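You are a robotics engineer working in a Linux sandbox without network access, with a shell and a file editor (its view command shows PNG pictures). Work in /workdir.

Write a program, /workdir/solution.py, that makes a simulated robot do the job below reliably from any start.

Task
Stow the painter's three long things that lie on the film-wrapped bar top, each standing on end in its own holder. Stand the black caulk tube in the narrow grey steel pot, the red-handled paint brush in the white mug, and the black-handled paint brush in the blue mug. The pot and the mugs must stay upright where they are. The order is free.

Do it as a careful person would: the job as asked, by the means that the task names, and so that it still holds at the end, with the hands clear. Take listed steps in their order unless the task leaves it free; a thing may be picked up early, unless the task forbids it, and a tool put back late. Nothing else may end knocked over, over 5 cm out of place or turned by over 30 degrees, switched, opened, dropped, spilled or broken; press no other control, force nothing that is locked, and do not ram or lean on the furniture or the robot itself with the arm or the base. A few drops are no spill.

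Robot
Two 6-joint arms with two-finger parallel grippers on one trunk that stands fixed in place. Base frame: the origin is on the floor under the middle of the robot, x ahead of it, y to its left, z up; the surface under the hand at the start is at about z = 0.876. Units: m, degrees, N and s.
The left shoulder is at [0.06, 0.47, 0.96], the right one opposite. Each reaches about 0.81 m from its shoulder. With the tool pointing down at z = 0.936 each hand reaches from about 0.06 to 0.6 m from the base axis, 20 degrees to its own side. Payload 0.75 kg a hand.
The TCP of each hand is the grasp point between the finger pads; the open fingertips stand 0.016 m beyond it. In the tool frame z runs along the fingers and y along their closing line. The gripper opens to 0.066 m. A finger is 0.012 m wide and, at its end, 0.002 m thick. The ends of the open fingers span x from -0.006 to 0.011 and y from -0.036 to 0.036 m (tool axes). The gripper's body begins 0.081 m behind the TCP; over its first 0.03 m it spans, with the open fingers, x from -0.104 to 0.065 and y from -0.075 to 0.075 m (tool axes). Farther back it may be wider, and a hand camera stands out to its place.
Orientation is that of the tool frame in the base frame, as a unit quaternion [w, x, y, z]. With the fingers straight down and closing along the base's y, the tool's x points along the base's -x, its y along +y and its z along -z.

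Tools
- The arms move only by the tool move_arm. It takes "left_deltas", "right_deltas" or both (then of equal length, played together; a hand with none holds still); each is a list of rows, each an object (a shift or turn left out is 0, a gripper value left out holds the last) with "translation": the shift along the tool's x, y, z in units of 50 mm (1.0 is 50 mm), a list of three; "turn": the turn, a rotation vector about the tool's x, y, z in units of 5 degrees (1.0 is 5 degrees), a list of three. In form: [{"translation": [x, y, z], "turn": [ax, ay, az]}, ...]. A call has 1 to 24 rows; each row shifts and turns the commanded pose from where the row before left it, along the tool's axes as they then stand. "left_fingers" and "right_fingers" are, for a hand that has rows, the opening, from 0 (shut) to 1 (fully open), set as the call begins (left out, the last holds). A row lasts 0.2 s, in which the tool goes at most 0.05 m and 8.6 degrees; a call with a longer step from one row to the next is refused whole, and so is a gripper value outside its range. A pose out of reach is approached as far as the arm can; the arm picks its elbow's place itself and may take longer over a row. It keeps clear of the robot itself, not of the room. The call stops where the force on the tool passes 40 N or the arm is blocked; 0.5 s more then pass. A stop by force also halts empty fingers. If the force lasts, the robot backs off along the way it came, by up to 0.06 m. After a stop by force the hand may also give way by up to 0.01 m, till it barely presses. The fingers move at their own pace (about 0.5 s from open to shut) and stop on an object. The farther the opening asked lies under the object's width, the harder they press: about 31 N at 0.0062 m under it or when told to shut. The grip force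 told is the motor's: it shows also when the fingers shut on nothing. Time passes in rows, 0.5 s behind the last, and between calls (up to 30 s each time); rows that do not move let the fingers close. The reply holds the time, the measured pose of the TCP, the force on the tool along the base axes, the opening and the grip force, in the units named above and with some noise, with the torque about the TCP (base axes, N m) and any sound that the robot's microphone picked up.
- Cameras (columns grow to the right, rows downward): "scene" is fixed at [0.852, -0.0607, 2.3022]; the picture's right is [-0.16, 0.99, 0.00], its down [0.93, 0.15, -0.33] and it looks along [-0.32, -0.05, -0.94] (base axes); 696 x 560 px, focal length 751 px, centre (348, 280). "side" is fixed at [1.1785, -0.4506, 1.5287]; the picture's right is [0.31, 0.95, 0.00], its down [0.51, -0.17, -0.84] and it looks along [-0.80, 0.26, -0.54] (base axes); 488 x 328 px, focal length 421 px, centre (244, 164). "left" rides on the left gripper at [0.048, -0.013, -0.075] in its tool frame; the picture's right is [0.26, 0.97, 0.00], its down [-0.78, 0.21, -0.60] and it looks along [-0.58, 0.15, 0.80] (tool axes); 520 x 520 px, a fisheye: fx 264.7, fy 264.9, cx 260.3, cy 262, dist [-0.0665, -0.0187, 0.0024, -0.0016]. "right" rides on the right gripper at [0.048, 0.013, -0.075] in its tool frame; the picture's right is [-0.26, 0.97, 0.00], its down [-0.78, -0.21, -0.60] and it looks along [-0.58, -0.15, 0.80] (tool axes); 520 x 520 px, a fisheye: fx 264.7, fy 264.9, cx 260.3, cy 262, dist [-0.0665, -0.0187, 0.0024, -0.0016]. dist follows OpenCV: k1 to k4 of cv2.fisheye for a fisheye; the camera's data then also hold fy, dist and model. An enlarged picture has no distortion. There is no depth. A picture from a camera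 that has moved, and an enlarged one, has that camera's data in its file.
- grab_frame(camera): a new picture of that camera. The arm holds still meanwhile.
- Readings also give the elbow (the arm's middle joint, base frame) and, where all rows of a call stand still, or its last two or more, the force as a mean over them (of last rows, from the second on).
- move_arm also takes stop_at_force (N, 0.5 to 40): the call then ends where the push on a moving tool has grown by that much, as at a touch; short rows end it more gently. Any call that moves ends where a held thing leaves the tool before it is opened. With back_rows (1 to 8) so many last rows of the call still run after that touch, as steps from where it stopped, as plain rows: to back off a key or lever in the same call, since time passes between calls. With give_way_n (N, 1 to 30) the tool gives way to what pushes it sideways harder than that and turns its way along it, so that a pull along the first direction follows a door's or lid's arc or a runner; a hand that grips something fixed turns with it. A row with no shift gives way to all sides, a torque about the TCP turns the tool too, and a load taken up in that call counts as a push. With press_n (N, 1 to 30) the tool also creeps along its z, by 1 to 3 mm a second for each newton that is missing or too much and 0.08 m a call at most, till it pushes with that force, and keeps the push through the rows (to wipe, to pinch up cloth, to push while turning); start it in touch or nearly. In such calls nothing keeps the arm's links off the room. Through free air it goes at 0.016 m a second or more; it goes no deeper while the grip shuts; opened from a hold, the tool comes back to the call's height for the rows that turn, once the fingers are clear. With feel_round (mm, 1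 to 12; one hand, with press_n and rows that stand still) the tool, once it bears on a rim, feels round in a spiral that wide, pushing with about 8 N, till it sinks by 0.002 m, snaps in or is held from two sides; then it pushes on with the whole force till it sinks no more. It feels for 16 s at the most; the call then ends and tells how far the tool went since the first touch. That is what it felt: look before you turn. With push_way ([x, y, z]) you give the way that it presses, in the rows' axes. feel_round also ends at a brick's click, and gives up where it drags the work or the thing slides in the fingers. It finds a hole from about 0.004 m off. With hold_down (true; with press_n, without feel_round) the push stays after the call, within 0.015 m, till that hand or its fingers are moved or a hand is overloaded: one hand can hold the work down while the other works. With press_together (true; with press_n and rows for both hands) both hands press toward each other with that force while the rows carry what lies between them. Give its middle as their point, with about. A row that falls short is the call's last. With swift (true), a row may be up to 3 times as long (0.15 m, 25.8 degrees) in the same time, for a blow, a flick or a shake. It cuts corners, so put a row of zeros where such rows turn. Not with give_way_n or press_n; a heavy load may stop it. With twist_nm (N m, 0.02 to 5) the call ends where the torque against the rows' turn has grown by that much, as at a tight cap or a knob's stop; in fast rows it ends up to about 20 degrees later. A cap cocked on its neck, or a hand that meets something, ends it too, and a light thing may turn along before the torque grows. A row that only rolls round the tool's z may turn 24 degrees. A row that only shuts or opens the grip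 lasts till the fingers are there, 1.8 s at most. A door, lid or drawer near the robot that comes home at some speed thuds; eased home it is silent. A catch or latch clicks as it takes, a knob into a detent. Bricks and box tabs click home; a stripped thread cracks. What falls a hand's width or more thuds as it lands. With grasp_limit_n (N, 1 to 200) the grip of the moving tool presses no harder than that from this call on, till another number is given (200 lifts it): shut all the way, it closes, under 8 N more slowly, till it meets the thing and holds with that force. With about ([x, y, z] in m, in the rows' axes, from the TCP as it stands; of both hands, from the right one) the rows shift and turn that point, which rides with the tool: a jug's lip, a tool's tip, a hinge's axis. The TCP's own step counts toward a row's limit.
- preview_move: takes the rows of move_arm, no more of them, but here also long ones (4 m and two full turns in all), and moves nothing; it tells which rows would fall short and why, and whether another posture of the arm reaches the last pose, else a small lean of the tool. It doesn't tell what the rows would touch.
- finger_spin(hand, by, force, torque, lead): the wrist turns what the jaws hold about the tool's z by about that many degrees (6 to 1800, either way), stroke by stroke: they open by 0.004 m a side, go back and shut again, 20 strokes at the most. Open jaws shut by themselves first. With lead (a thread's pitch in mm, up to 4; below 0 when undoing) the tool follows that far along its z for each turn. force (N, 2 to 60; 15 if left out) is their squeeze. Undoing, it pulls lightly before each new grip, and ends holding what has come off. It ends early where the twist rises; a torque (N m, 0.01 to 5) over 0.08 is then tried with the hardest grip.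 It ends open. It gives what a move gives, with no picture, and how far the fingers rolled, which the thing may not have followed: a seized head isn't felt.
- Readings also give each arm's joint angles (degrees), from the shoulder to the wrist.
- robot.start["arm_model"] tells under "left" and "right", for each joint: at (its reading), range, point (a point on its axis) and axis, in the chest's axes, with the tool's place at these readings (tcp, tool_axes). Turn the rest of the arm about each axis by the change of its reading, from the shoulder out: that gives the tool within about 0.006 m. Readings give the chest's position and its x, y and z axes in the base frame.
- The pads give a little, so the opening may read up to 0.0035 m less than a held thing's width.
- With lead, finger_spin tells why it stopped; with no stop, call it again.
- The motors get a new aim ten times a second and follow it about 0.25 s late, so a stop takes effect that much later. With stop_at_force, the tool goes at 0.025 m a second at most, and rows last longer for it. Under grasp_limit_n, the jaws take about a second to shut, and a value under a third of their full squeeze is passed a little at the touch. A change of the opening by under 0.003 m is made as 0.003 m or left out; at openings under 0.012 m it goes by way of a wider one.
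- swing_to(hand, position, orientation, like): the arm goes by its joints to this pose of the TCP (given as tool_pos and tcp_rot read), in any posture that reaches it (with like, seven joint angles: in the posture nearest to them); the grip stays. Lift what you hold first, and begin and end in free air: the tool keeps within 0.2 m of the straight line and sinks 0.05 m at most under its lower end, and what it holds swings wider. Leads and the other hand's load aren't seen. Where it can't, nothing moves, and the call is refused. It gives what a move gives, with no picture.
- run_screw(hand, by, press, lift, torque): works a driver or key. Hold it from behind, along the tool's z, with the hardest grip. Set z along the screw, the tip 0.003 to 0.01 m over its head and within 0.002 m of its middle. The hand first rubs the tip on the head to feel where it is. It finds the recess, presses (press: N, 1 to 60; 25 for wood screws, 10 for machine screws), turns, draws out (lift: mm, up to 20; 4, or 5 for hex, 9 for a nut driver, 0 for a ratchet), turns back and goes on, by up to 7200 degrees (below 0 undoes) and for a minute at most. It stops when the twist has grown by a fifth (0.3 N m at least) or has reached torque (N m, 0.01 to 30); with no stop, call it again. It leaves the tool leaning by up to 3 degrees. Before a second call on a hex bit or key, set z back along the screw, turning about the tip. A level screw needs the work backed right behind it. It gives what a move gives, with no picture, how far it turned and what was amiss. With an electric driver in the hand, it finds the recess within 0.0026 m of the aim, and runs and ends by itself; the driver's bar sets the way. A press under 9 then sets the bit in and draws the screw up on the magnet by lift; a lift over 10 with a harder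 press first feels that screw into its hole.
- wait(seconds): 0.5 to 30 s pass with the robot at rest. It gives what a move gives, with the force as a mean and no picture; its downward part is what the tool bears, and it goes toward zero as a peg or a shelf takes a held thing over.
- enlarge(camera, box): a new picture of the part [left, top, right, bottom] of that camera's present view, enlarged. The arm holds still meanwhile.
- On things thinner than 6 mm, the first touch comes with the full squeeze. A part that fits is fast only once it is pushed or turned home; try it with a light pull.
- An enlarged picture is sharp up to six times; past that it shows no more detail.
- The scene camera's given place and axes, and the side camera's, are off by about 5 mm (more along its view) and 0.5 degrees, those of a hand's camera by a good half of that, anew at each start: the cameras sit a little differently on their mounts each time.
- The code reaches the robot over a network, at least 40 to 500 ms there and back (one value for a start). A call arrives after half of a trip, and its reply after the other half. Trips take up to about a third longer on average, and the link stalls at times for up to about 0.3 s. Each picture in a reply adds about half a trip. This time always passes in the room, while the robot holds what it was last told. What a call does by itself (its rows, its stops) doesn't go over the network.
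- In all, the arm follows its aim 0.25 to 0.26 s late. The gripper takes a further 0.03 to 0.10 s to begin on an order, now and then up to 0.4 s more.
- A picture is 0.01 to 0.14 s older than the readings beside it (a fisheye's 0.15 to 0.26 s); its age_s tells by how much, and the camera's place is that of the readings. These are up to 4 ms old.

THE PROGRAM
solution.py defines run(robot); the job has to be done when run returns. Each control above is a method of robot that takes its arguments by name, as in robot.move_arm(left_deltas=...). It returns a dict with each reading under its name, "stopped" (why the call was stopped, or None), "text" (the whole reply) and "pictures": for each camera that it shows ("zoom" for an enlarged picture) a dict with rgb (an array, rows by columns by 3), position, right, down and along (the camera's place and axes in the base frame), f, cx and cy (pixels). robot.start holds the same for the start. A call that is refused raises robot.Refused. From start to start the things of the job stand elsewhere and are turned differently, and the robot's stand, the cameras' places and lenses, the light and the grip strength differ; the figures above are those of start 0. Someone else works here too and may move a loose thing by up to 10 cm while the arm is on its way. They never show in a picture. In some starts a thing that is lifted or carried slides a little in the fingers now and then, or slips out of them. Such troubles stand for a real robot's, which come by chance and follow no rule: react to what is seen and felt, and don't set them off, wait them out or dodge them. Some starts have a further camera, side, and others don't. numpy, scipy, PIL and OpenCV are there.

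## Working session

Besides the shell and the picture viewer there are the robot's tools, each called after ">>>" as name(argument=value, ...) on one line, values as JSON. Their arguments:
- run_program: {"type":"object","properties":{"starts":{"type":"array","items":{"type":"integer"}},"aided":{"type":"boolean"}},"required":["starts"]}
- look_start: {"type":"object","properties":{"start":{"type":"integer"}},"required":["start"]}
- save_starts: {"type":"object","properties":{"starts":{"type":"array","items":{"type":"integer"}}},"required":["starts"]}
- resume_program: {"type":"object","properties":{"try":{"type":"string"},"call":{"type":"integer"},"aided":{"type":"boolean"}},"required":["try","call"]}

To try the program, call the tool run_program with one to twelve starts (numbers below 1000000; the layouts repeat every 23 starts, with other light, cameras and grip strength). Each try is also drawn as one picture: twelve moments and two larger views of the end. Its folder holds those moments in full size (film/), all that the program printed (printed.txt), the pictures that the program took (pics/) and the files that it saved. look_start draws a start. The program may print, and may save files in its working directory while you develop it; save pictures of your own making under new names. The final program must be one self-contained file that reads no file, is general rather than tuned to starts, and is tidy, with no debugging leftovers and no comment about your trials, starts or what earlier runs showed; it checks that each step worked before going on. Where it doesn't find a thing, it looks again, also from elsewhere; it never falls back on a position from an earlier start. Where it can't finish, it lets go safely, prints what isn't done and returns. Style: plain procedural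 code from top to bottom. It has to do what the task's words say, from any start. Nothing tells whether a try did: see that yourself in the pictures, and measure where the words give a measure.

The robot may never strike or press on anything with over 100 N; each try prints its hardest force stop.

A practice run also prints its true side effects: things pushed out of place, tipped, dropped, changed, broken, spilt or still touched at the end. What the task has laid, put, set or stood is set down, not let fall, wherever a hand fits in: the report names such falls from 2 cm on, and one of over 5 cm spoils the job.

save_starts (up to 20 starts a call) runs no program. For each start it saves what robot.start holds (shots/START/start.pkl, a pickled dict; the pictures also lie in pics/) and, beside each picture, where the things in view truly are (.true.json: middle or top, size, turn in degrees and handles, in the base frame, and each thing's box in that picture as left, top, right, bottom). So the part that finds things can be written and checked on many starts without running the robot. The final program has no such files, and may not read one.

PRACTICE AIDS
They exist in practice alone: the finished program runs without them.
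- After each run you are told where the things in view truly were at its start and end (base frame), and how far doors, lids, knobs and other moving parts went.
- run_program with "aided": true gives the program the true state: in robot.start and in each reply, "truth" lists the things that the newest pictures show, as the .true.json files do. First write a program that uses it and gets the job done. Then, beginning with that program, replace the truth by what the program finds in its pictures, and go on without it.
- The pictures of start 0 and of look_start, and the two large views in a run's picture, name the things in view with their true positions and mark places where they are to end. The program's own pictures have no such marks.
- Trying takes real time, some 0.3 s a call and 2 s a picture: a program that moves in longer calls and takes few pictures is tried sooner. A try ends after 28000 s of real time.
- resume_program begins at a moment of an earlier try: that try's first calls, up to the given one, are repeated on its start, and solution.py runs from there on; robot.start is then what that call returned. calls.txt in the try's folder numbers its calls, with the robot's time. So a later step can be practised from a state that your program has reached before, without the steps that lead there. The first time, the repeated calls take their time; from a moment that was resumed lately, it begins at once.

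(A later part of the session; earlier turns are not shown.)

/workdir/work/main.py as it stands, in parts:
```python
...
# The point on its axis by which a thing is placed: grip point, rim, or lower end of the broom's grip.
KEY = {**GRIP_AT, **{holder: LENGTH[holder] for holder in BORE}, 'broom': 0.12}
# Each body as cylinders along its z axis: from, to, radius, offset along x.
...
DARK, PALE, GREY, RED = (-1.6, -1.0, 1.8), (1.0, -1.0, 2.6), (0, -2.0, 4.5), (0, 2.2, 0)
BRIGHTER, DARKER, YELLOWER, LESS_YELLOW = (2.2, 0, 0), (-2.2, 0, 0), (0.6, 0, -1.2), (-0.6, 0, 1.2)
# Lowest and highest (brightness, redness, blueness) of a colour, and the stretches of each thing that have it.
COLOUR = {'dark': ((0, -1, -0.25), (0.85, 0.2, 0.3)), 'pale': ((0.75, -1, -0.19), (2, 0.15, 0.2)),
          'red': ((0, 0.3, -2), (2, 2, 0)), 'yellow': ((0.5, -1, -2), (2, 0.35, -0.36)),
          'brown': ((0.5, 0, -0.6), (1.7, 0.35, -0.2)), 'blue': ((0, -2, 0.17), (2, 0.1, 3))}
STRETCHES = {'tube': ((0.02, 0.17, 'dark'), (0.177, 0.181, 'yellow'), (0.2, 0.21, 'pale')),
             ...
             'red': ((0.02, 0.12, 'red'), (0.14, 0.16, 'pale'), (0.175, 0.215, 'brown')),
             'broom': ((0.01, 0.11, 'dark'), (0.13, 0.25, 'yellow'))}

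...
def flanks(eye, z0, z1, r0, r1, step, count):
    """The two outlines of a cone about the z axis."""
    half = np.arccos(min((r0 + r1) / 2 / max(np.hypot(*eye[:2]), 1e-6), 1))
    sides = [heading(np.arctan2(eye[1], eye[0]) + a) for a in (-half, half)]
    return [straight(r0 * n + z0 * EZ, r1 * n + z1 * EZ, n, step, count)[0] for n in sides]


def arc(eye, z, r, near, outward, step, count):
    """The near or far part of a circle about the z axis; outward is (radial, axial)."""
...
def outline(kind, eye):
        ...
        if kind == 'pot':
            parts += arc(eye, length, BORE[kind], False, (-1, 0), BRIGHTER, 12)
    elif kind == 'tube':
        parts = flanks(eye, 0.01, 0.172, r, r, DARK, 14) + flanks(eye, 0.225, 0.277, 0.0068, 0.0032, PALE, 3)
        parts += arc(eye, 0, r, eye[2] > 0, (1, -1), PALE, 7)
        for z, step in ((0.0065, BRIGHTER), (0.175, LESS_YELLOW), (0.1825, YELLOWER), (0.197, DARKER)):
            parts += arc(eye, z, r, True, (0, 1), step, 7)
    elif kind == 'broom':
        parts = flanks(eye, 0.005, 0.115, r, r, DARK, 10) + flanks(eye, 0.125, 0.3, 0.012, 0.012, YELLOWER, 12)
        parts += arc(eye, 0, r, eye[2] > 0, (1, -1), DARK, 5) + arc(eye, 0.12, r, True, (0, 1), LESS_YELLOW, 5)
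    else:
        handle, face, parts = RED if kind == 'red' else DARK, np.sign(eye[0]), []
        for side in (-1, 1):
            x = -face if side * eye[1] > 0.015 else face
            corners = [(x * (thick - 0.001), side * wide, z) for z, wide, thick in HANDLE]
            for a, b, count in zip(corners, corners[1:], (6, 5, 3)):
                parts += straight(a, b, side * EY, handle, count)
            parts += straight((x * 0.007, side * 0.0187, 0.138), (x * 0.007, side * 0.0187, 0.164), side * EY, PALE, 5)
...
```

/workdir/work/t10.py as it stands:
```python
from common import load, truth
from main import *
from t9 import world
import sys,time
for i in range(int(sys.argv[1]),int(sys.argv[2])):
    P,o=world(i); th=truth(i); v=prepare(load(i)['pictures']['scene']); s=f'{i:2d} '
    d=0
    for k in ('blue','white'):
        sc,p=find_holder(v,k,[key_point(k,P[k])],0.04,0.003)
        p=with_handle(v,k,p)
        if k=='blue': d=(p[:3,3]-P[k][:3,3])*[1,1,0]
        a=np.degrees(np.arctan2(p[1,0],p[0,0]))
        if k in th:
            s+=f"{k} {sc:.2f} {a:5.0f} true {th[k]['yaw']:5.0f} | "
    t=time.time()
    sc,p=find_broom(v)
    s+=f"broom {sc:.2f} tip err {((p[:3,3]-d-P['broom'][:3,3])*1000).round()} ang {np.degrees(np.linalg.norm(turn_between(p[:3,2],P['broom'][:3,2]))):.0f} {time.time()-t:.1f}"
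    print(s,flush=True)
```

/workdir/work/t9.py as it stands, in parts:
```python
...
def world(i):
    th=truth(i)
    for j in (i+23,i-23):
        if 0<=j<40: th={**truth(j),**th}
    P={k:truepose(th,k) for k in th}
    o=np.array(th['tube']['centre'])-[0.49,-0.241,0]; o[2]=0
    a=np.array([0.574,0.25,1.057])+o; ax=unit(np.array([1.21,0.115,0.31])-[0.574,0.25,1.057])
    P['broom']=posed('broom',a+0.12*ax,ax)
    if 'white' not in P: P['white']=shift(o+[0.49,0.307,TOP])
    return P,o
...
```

View /workdir/work/a.png

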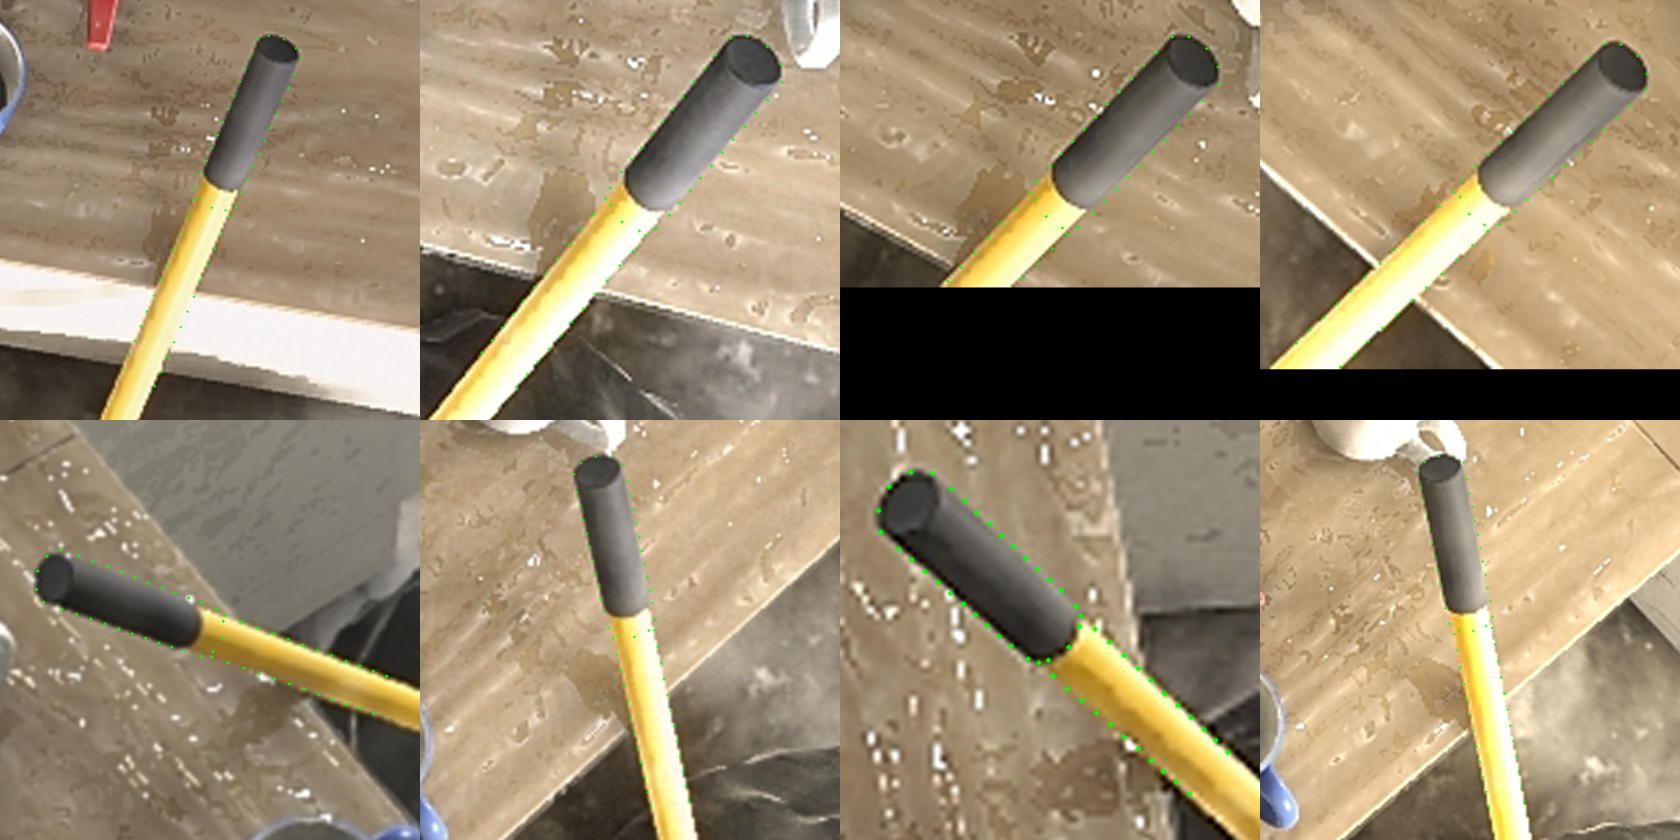

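```bash
cd /workdir/work; python3 - <<'E'
s=open('main.py').read()
s=s.replace("'broom': 0.12}","'broom': 0.1}")
s=s.replace('''flanks(eye, 0.005, 0.115, r, r, DARK, 10) + flanks(eye, 0.125, 0.3, 0.012, 0.012, YELLOWER, 12)
        parts += arc(eye, 0, r, eye[2] > 0, (1, -1), DARK, 5) + arc(eye, 0.12, r, True, (0, 1), LESS_YELLOW, 5)''','''flanks(eye, 0.005, 0.095, r, r, DULL, 10) + flanks(eye, 0.11, 0.25, 0.0115, 0.0115, YELLOW, 8)
        parts += arc(eye, 0, r, eye[2] > 0, (1, -1), DULL, 5) + arc(eye, 0.1, r, True, (0, 1), DARKER, 5)''')
s=s.replace('''BRIGHTER, DARKER, YELLOWER, LESS_YELLOW = (2.2, 0, 0), (-2.2, 0, 0), (0.6, 0, -1.2), (-0.6, 0, 1.2)''','''BRIGHTER, DARKER, YELLOWER, LESS_YELLOW = (2.2, 0, 0), (-2.2, 0, 0), (0.6, 0, -1.2), (-0.6, 0, 1.2)
DULL, YELLOW = (-1.0, -1.5, 3.0), (1.5, 0, -1.2)''')
s=s.replace("""'broom': ((0.01, 0.11, 'dark'), (0.13, 0.25, 'yellow'))}""","""'broom': ((0.01, 0.09, 'grey'), (0.11, 0.25, 'lit'))}""")
s=s.replace("""'blue': ((0, -2, 0.17), (2, 0.1, 3))}""","""'blue': ((0, -2, 0.17), (2, 0.1, 3)),
          'grey': ((0, -1, -0.19), (1.3, 0.15, 0.2)), 'lit': ((0.6, -1, -2), (2, 0.35, -0.05))}""")
open('main.py','w').write(s)
E
sed -i "s/a+0.12\*ax/a+KEY['broom']*ax/" t9.py
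export OMP_NUM_THREADS=1; (python3 t10.py 0 20 > o1.txt 2>&1 & python3 t10.py 20 40 > o2.txt 2>&1; wait); cat o1.txt o2.txt | sed 's/blue.*broom//'; (python3 t9.py 0 12 > o1.txt 2>&1 & python3 t9.py 12 23 > o2.txt 2>&1; wait); cat o1.txt o2.txt | grep -v tube
```

```text
 0  0.74 tip err [ -7.  -1. -27.] ang 4 0.4
 1  0.74 tip err [  1.   4. -20.] ang 1 0.3
 2  0.81 tip err [ -1.   2. -23.] ang 1 0.3
 3  0.75 tip err [ -2.   2. -23.] ang 3 0.3
 4  0.72 tip err [  1.   7. -19.] ang 3 0.3
 5  0.81 tip err [  2.   5. -26.] ang 2 0.3
 6  0.74 tip err [  1.   3. -22.] ang 1 0.3
 7  0.76 tip err [  0.   4. -22.] ang 2 0.3
 8  0.77 tip err [ -4.   5. -25.] ang 4 0.3
 9  0.76 tip err [ -2.   1. -24.] ang 2 0.3
10  0.80 tip err [ -2.   3. -23.] ang 3 0.3
11  0.81 tip err [  1.   2. -24.] ang 1 0.3
12  0.78 tip err [  2.   5. -20.] ang 2 0.3
13  0.82 tip err [ -2.   2. -28.] ang 3 0.3
14  0.72 tip err [ -2.   3. -22.] ang 1 0.3
15  0.76 tip err [ -3.   4. -18.] ang 2 0.3
16  0.75 tip err [ -2.  -1. -23.] ang 1 0.3
17  0.77 tip err [ -3.   2. -22.] ang 3 0.3
18  0.83 tip err [ -3.   4. -24.] ang 4 0.3
19  0.76 tip err [  2.  -0. -21.] ang 0 0.3
20  0.78 tip err [  5.   0. -19.] ang 1 0.3
21  0.78 tip err [ -2.   8. -21.] ang 3 0.3
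22  0.81 tip err [ -3.   3. -23.] ang 5 0.3
23  0.75 tip err [  3.   5. -21.] ang 2 0.3
24  0.77 tip err [ -2.   1. -21.] ang 1 0.3
25  0.77 tip err [  1.  -1. -21.] ang 0 0.3
26  0.82 tip err [ -6.  -0. -28.] ang 4 0.3
27  0.79 tip err [ -6.   0. -23.] ang 5 0.3
28  0.76 tip err [  1.   7. -23.] ang 3 0.3
29  0.69 tip err [ -4.   4. -23.] ang 5 0.3
30  0.75 tip err [  2.  -0. -20.] ang 1 0.3
31  0.70 tip err [ -2.   4. -21.] ang 2 0.3
32  0.80 tip err [  3.   6. -21.] ang 3 0.3
33  0.77 tip err [ -1.   4. -21.] ang 1 0.3
34  0.79 tip err [  3.  -0. -19.] ang 1 0.3
35  0.83 tip err [ -6.  -2. -22.] ang 4 0.3
36  0.67 tip err [ -4.   5. -22.] ang 4 0.3
37  0.78 tip err [ -0.   2. -21.] ang 2 0.3
38  0.78 tip err [  1.   1. -22.] ang 0 0.3
39  0.72 tip err [ -4.   1. -21.] ang 2 0.3
 0 black right c  0.6 (seat 0.1) tilt  15 az -104 lean  10 !! no clear way for the right arm 1.4
 0 red   left  c  0.5 (seat 0.1) tilt  15 az -140 lean -10 | gap 32 64 41 wall 604 room 33 x 0.40 z 1.17 q [ 55  33  65 -13  74  58] [ 53  -3  95 -65  92 -87] 2.0
 1 black left  c  0.6 (seat 0.1) tilt  15 az  180 lean  10 | gap 6 74 41 wall 397 room 37 x 0.40 z 1.17 q [ 54  29  72 -13  71  58] [ 54  32  57 -83  54 -96] 2.0
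 1 red   left  c  0.2 (seat 0.1) tilt  15 az -144 lean  10 | gap 39 63 41 wall 603 room 38 x 0.39 z 1.17 q [ 48  17  91 -12  62  53] [ 52   6  97 -86  87 -77] 1.9
 2 black left  c  0.6 (seat 0.1) tilt  15 az  180 lean  10 | gap 6 74 41 wall 397 room 37 x 0.40 z 1.17 q [ 54  29  72 -13  71  58] [ 54  32  57 -83  54 -96] 2.0
 2 red   left  c  0.2 (seat 0.1) tilt  15 az -144 lean  10 | gap 39 63 41 wall 603 room 38 x 0.39 z 1.17 q [ 48  17  91 -12  62  53] [ 52   6  97 -86  87 -77] 2.1
 3 black left  c  0.6 (seat 0.1) tilt  15 az  180 lean  10 | gap 6 74 41 wall 397 room 37 x 0.40 z 1.17 q [ 54  29  72 -13  71  58] [ 54  32  57 -83  54 -96] 2.2
 3 red   left  c  0.2 (seat 0.1) tilt  15 az -144 lean  10 | gap 39 63 41 wall 603 room 38 x 0.39 z 1.17 q [ 48  17  91 -12  62  53] [ 52   6  97 -86  87 -77] 2.2
 4 black left  c  0.5 (seat 0.1) tilt  15 az -164 lean  10 | gap 6 54 41 wall 379 room 42 x 0.40 z 1.17 q [ 46  14  95 -12  61  51] [ 50  27  65 -85  66 -90] 2.0
 4 red   left  c  0.2 (seat 0.1) tilt  15 az -132 lean  10 | gap 39 50 41 wall 588 room 34 x 0.40 z 1.17 q [ 37   5 108 -11  56  43] [ 42   2 102 -85  88 -76] 2.0
 5 black right c  0.6 (seat 0.1) tilt  15 az -176 lean  10 | gap 6 48 41 wall 481 room 32 x 0.39 z 1.18 q [ 57  37  59 -13  77  59] [ 54  33  55 -82  50 -97] 2.2
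 5 red   left  c  0.2 (seat 0.1) tilt  15 az -156 lean  10 | gap 39 65 41 wall 604 room 36 x 0.39 z 1.17 q [ 55  33  65 -13  74  58] [ 60  12  89 -86  83 -80] 2.1
 6 black left  c  0.5 (seat 0.1) tilt  15 az -164 lean  10 | gap 6 54 41 wall 379 room 42 x 0.40 z 1.17 q [ 46  14  95 -12  61  51] [ 50  27  65 -85  66 -90] 2.0
 6 red   left  c  0.2 (seat 0.1) tilt  15 az -132 lean  10 | gap 39 53 41 wall 588 room 33 x 0.40 z 1.17 q [ 37   5 108 -11  56  42] [ 42   2 102 -85  88 -76] 2.0
 7 black left  c  0.9 (seat 0.1) tilt   5 az -172 lean -10 | gap 38 61 41 wall 393 room 8 x 0.41 z 1.18 q [ 52  47  38  -3  96 145] [  42   30   53  -66   54 -111] 2.0
 7 red   left  c  1.1 (seat 0.1) tilt  15 az -132 lean  10 | gap 24 45 41 wall 463 room 8 x 0.43 z 1.17 q [ 42  44  45 -11 100 130] [ 42   2 102 -85  88 -76] 2.0
 8 black left  c  0.5 (seat 0.1) tilt  15 az -164 lean  10 | gap 6 54 41 wall 379 room 42 x 0.40 z 1.17 q [ 46  14  95 -12  61  51] [ 50  27  65 -85  66 -90] 2.0
 8 red   left  c  0.2 (seat 0.1) tilt  15 az -132 lean  10 | gap 39 50 41 wall 588 room 34 x 0.40 z 1.17 q [ 37   5 108 -11  56  43] [ 42   2 102 -85  88 -76] 1.9
 9 black left  c  0.5 (seat 0.2) tilt  15 az  180 lean  10 | gap 37 61 41 wall 396 room 22 x 0.51 z 1.17 q [ 38  46  42  11  79 -48] [  42   41   40  -73   44 -108] 1.8
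 9 red   left  c  0.2 (seat 0.1) tilt  15 az -124 lean -10 | gap 39 62 41 wall 602 room 33 x 0.48 z 1.17 q [35 25 78 -9 65 38] [ 32   6  84 -65  88 -91] 1.9
10 black left  c  1.0 (seat 0.1) tilt   5 az -172 lean -10 | gap 31 54 41 wall 347 room 4 x 0.42 z 1.18 q [ 50  47  39  -2  99 152] [  42   30   53  -66   54 -111] 2.1
10 red   left  c  0.2 (seat 0.1) tilt  15 az -132 lean  10 | gap 39 58 41 wall 588 room 32 x 0.40 z 1.17 q [ 37   5 108 -11  56  42] [ 42   2 102 -85  88 -76] 2.0
11 black left  c  0.5 (seat 0.1) tilt  15 az -172 lean  10 | gap 6 53 41 wall 386 room 38 x 0.39 z 1.17 q [ 51  21  85 -13  65  55] [ 52  29  62 -85  60 -92] 2.1
11 red   left  c  0.2 (seat 0.1) tilt  15 az -140 lean  10 | gap 39 59 41 wall 603 room 39 x 0.39 z 1.17 q [ 43  11 100 -12  59  48] [ 47   2 102 -86  86 -76] 2.0
12 black left  c  0.6 (seat 0.1) tilt  15 az  180 lean  10 | gap 6 74 41 wall 397 room 37 x 0.40 z 1.17 q [ 54  29  72 -13  71  58] [ 54  32  57 -83  54 -96] 2.0
12 red   left  c  0.2 (seat 0.1) tilt  15 az -144 lean  10 | gap 39 63 41 wall 603 room 38 x 0.39 z 1.17 q [ 48  17  91 -12  62  53] [ 52   6  97 -86  87 -77] 1.9
13 black left  c  0.6 (seat 0.1) tilt  15 az  180 lean  10 | gap 6 74 41 wall 397 room 37 x 0.40 z 1.17 q [ 54  29  72 -13  71  58] [ 54  32  57 -83  54 -96] 2.0
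13 red   left  c  0.2 (seat 0.1) tilt  15 az -144 lean  10 | gap 39 63 41 wall 603 room 38 x 0.39 z 1.17 q [ 48  17  91 -12  62  53] [ 52   6  97 -86  87 -77] 1.9
14 black left  c  0.5 (seat 0.1) tilt  15 az -172 lean  10 | gap 6 53 41 wall 386 room 38 x 0.39 z 1.17 q [ 51  21  85 -13  65  55] [ 52  29  62 -85  60 -92] 2.1
14 red   left  c  0.2 (seat 0.1) tilt  15 az -140 lean  10 | gap 39 62 41 wall 604 room 39 x 0.39 z 1.17 q [ 43  11 100 -12  59  48] [ 47   2 102 -86  86 -76] 2.0
15 black left  c  0.6 (seat 0.1) tilt  15 az  180 lean  10 | gap 6 74 41 wall 397 room 37 x 0.40 z 1.17 q [ 54  29  72 -13  71  58] [ 54  32  57 -83  54 -96] 2.1
15 red   left  c  0.2 (seat 0.1) tilt  15 az -144 lean  10 | gap 39 55 41 wall 604 room 33 x 0.40 z 1.17 q [ 48  17  91 -13  62  53] [ 52   6  97 -86  87 -77] 2.2
16 black left  c  0.4 (seat 0.2) tilt  15 az  176 lean  10 | gap 6 91 41 wall 420 room 29 x 0.44 z 1.17 q [ 50  36  60 -12  75  52] [  48   37   47  -77   45 -103] 2.0
16 red   left  c  1.1 (seat 0.2) tilt   5 az -152 lean -10 | gap 30 45 41 wall 633 room 7 x 0.40 z 1.17 q [ 34  16  92  -1  76 166] [ 36  10  85 -76  64 -92] 1.9
17 black left  c  0.6 (seat 0.1) tilt  15 az  180 lean  10 | gap 6 74 41 wall 397 room 37 x 0.40 z 1.17 q [ 54  29  72 -13  71  58] [ 54  32  57 -83  54 -96] 2.1
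17 red   left  c  0.2 (seat 0.1) tilt  15 az -144 lean  10 | gap 39 55 41 wall 604 room 33 x 0.40 z 1.17 q [ 48  17  91 -13  62  53] [ 52   6  97 -86  87 -77] 2.1
18 black left  c  0.5 (seat 0.1) tilt  15 az -164 lean  10 | gap 6 54 41 wall 379 room 42 x 0.40 z 1.17 q [ 46  14  95 -12  61  51] [ 50  27  65 -85  66 -90] 2.0
18 red   left  c  0.2 (seat 0.1) tilt  15 az -132 lean  10 | gap 39 50 41 wall 588 room 34 x 0.40 z 1.17 q [ 37   5 108 -11  56  43] [ 42   2 102 -85  88 -76] 2.0
19 black left  c  1.0 (seat 0.1) tilt   5 az -172 lean -10 | gap 38 62 41 wall 402 room 10 x 0.46 z 1.18 q [ 44  45  42  -3  94 143] [  42   30   53  -66   54 -111] 2.0
19 red   left  c  1.0 (seat 0.1) tilt  15 az -132 lean  10 | gap 28 54 41 wall 612 room 8 x 0.36 z 1.17 q [ 25   9 105  -4  81 165] [ 42   2 102 -85  88 -76] 1.9
20 black right c  0.5 (seat 0.4) tilt  15 az -112 lean  10 | gap 39 64 41 wall 293 room 17 x 0.38 z 1.17 q [ 48  24  81   9  63 -35] [ 34  44  35  66  37 116] 2.1
20 red   left  c  0.3 (seat 0.1) tilt  15 az -144 lean  10 | gap 39 68 41 wall 469 room 33 x 0.45 z 1.17 q [ 37  36  61  13  76 -60] [ 52   6  97 -86  87 -77] 1.9
21 black left  c  0.5 (seat 0.1) tilt  15 az -164 lean  10 | gap 6 54 41 wall 379 room 42 x 0.40 z 1.17 q [ 46  14  95 -12  61  51] [ 50  27  65 -85  66 -90] 1.8
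21 red   left  c  0.2 (seat 0.1) tilt  15 az -132 lean  10 | gap 39 50 41 wall 588 room 34 x 0.40 z 1.17 q [ 37   5 108 -11  56  43] [ 42   2 102 -85  88 -76] 2.0
22 black left  c  0.5 (seat 0.1) tilt  15 az -164 lean  10 | gap 6 58 41 wall 372 room 42 x 0.40 z 1.18 q [ 46  14  95 -12  61  51] [ 50  27  65 -85  66 -90] 1.9
22 red   left  c  0.2 (seat 0.1) tilt  15 az -132 lean  10 | gap 39 53 41 wall 588 room 33 x 0.40 z 1.17 q [ 37   5 108 -11  56  42] [ 42   2 102 -85  88 -76] 1.9
```

```bash
cd /workdir; cut -c1-200 runs/004_start0/printed.txt | sed -n '1,8p;28,60p'
```

```text
left (array([-0.5, -0. , -0. ]), array([-0., -0., -0.])) [[ 62.1  30.2  41.6  -0.  109.   62.1]]
right (array([-0.3, -0. ,  0. ]), array([-0., -0.,  0.])) [[ 49.4   2.3  72.2  -0.  106.1  49.3]]
err (array([-2.5,  0.3,  3.6]), array([ 0.3, -0.2, -0.1])) [-5.7, -1.9, -0.4] 2.0
zero (array([-1.9,  0.2,  3.1]), array([ 0.5, -0.2, -0.1])) [-4.9, -0.6, 1.0]
zero (array([-1.8,  0.2,  3. ]), array([ 0.5, -0.2, -0.1])) [-4.4, -1.0, 0.9]
zero (array([-1.7,  0.1,  2.9]), array([ 0.5, -0.2, -0.2])) [-4.8, -1.1, 0.8]
step 0 0.002 (array([-2.7, -0.5,  1.2]), array([ 0.3,  0. , -0.1])) [-13.3, -3.7, -6.5]
step 0 0.002 (array([-2.8, -0.6,  0.6]), array([ 0.3,  0. , -0.1])) [-16.0, -4.5, -9.7]
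step 2 -0.002 (array([ 1.6,  0.9, -4.3]), array([ 0.1,  0.7, -0.1])) [10.7, 6.0, 7.4]
step 2 -0.002 (array([ 1.6,  0.9, -3.6]), array([ 0.1,  0.6, -0.1])) [12.1, 5.7, 8.4]
step 2 -0.002 (array([ 1.7,  0.9, -3.9]), array([ 0.1,  0.7, -0.1])) [12.9, 5.5, 8.1]
servo (array([ 1.3,  0.7, -4.1]), array([0.1, 0.7, 0.3])) [16.9, 6.5, 6.8]
servo (array([ 0.7, -1. , -1.8]), array([-0.2,  0.2, -0.2])) [10.7, 3.5, 0.8]
servo (array([-0.1, -0.5,  0.6]), array([-0.1, -0.1, -0.3])) [13.4, 3.2, 3.9]
servo (array([-0.1,  0.3,  1.3]), array([ 0.1, -0.3, -0.1])) [17.3, 5.8, 6.7]
to [[  14.   -5.  123. -153.   31.  157.]
 [  14.   -5.  123.   27.  -31.  -23.]]
  !! None ["right hand out of reach, approached as far as the arm can: row 14 (row 14: the arm can't take that pose from this posture; short by 0.005 m and 2.0 degrees)"]
err (array([  7.7,  70.8, -30.1]), array([ 5.3, 21.4, 14.5])) [15.7, -2.2, 0.0, 112.1, 29.4, 0.7, -21.2] [15.0, 3.3, 0.5] 29.6
servo (array([-1.4, -0.3,  1.4]), array([ 0. , -0.2, -0.2])) [13.7, 2.6, -1.0]
servo (array([-1.3, -0.9,  1.7]), array([ 0. , -0.2, -0.3])) [8.8, 2.6, 0.3]
POSE [0.5487, -0.4009, 1.1217] [0.708, 0.002, 0.706, -0.002]
to [[  14.   -5.  123. -153.   31. -113.]
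 [  14.   -5.  123.   27.  -31.   67.]]
err (array([-1. , -0.6,  3. ]), array([ 0.2, -0.5,  0.2])) [13.3, -5.0, 0.0, 123.4, 25.6, -31.5, 67.8] [2.4, 1.8, -3.1] 36.2
servo (array([-1.2, -2.9,  2.2]), array([ 0.3, -0.3, -0.4])) [-2.9, -1.4, -2.6]
servo (array([-1.5, -0.6,  2.5]), array([ 0.1, -0.2, -0.1])) [-7.1, -2.7, 0.2]
POSE [0.5485, -0.4006, 1.1225] [0.501, 0.5, 0.498, 0.501]
to [[ 25.  -2. 103. -80.  47. -88.]
 [ 25.  -2. 103. 100. -47.  92.]]
err (array([-0.3,  0.8, -0.1]), array([-0.9, -0. ,  0.2])) [25.1, -1.7, 0.0, 103.7, 98.6, -46.7, 92.0] [-11.6, -7.2, -5.3] 42.0
servo (array([-0.6,  1.4, -1.3]), array([0.3, 0.3, 0.1])) [-11.6, -3.7, -4.8]
servo (array([-0.4,  0.3, -0.7]), array([ 0.4,  0. , -0.1])) [-9.4, -2.2, -3.8]
POSE [0.5496, -0.3997, 1.1493] [0.119, 0.777, -0.16, 0.596]
```

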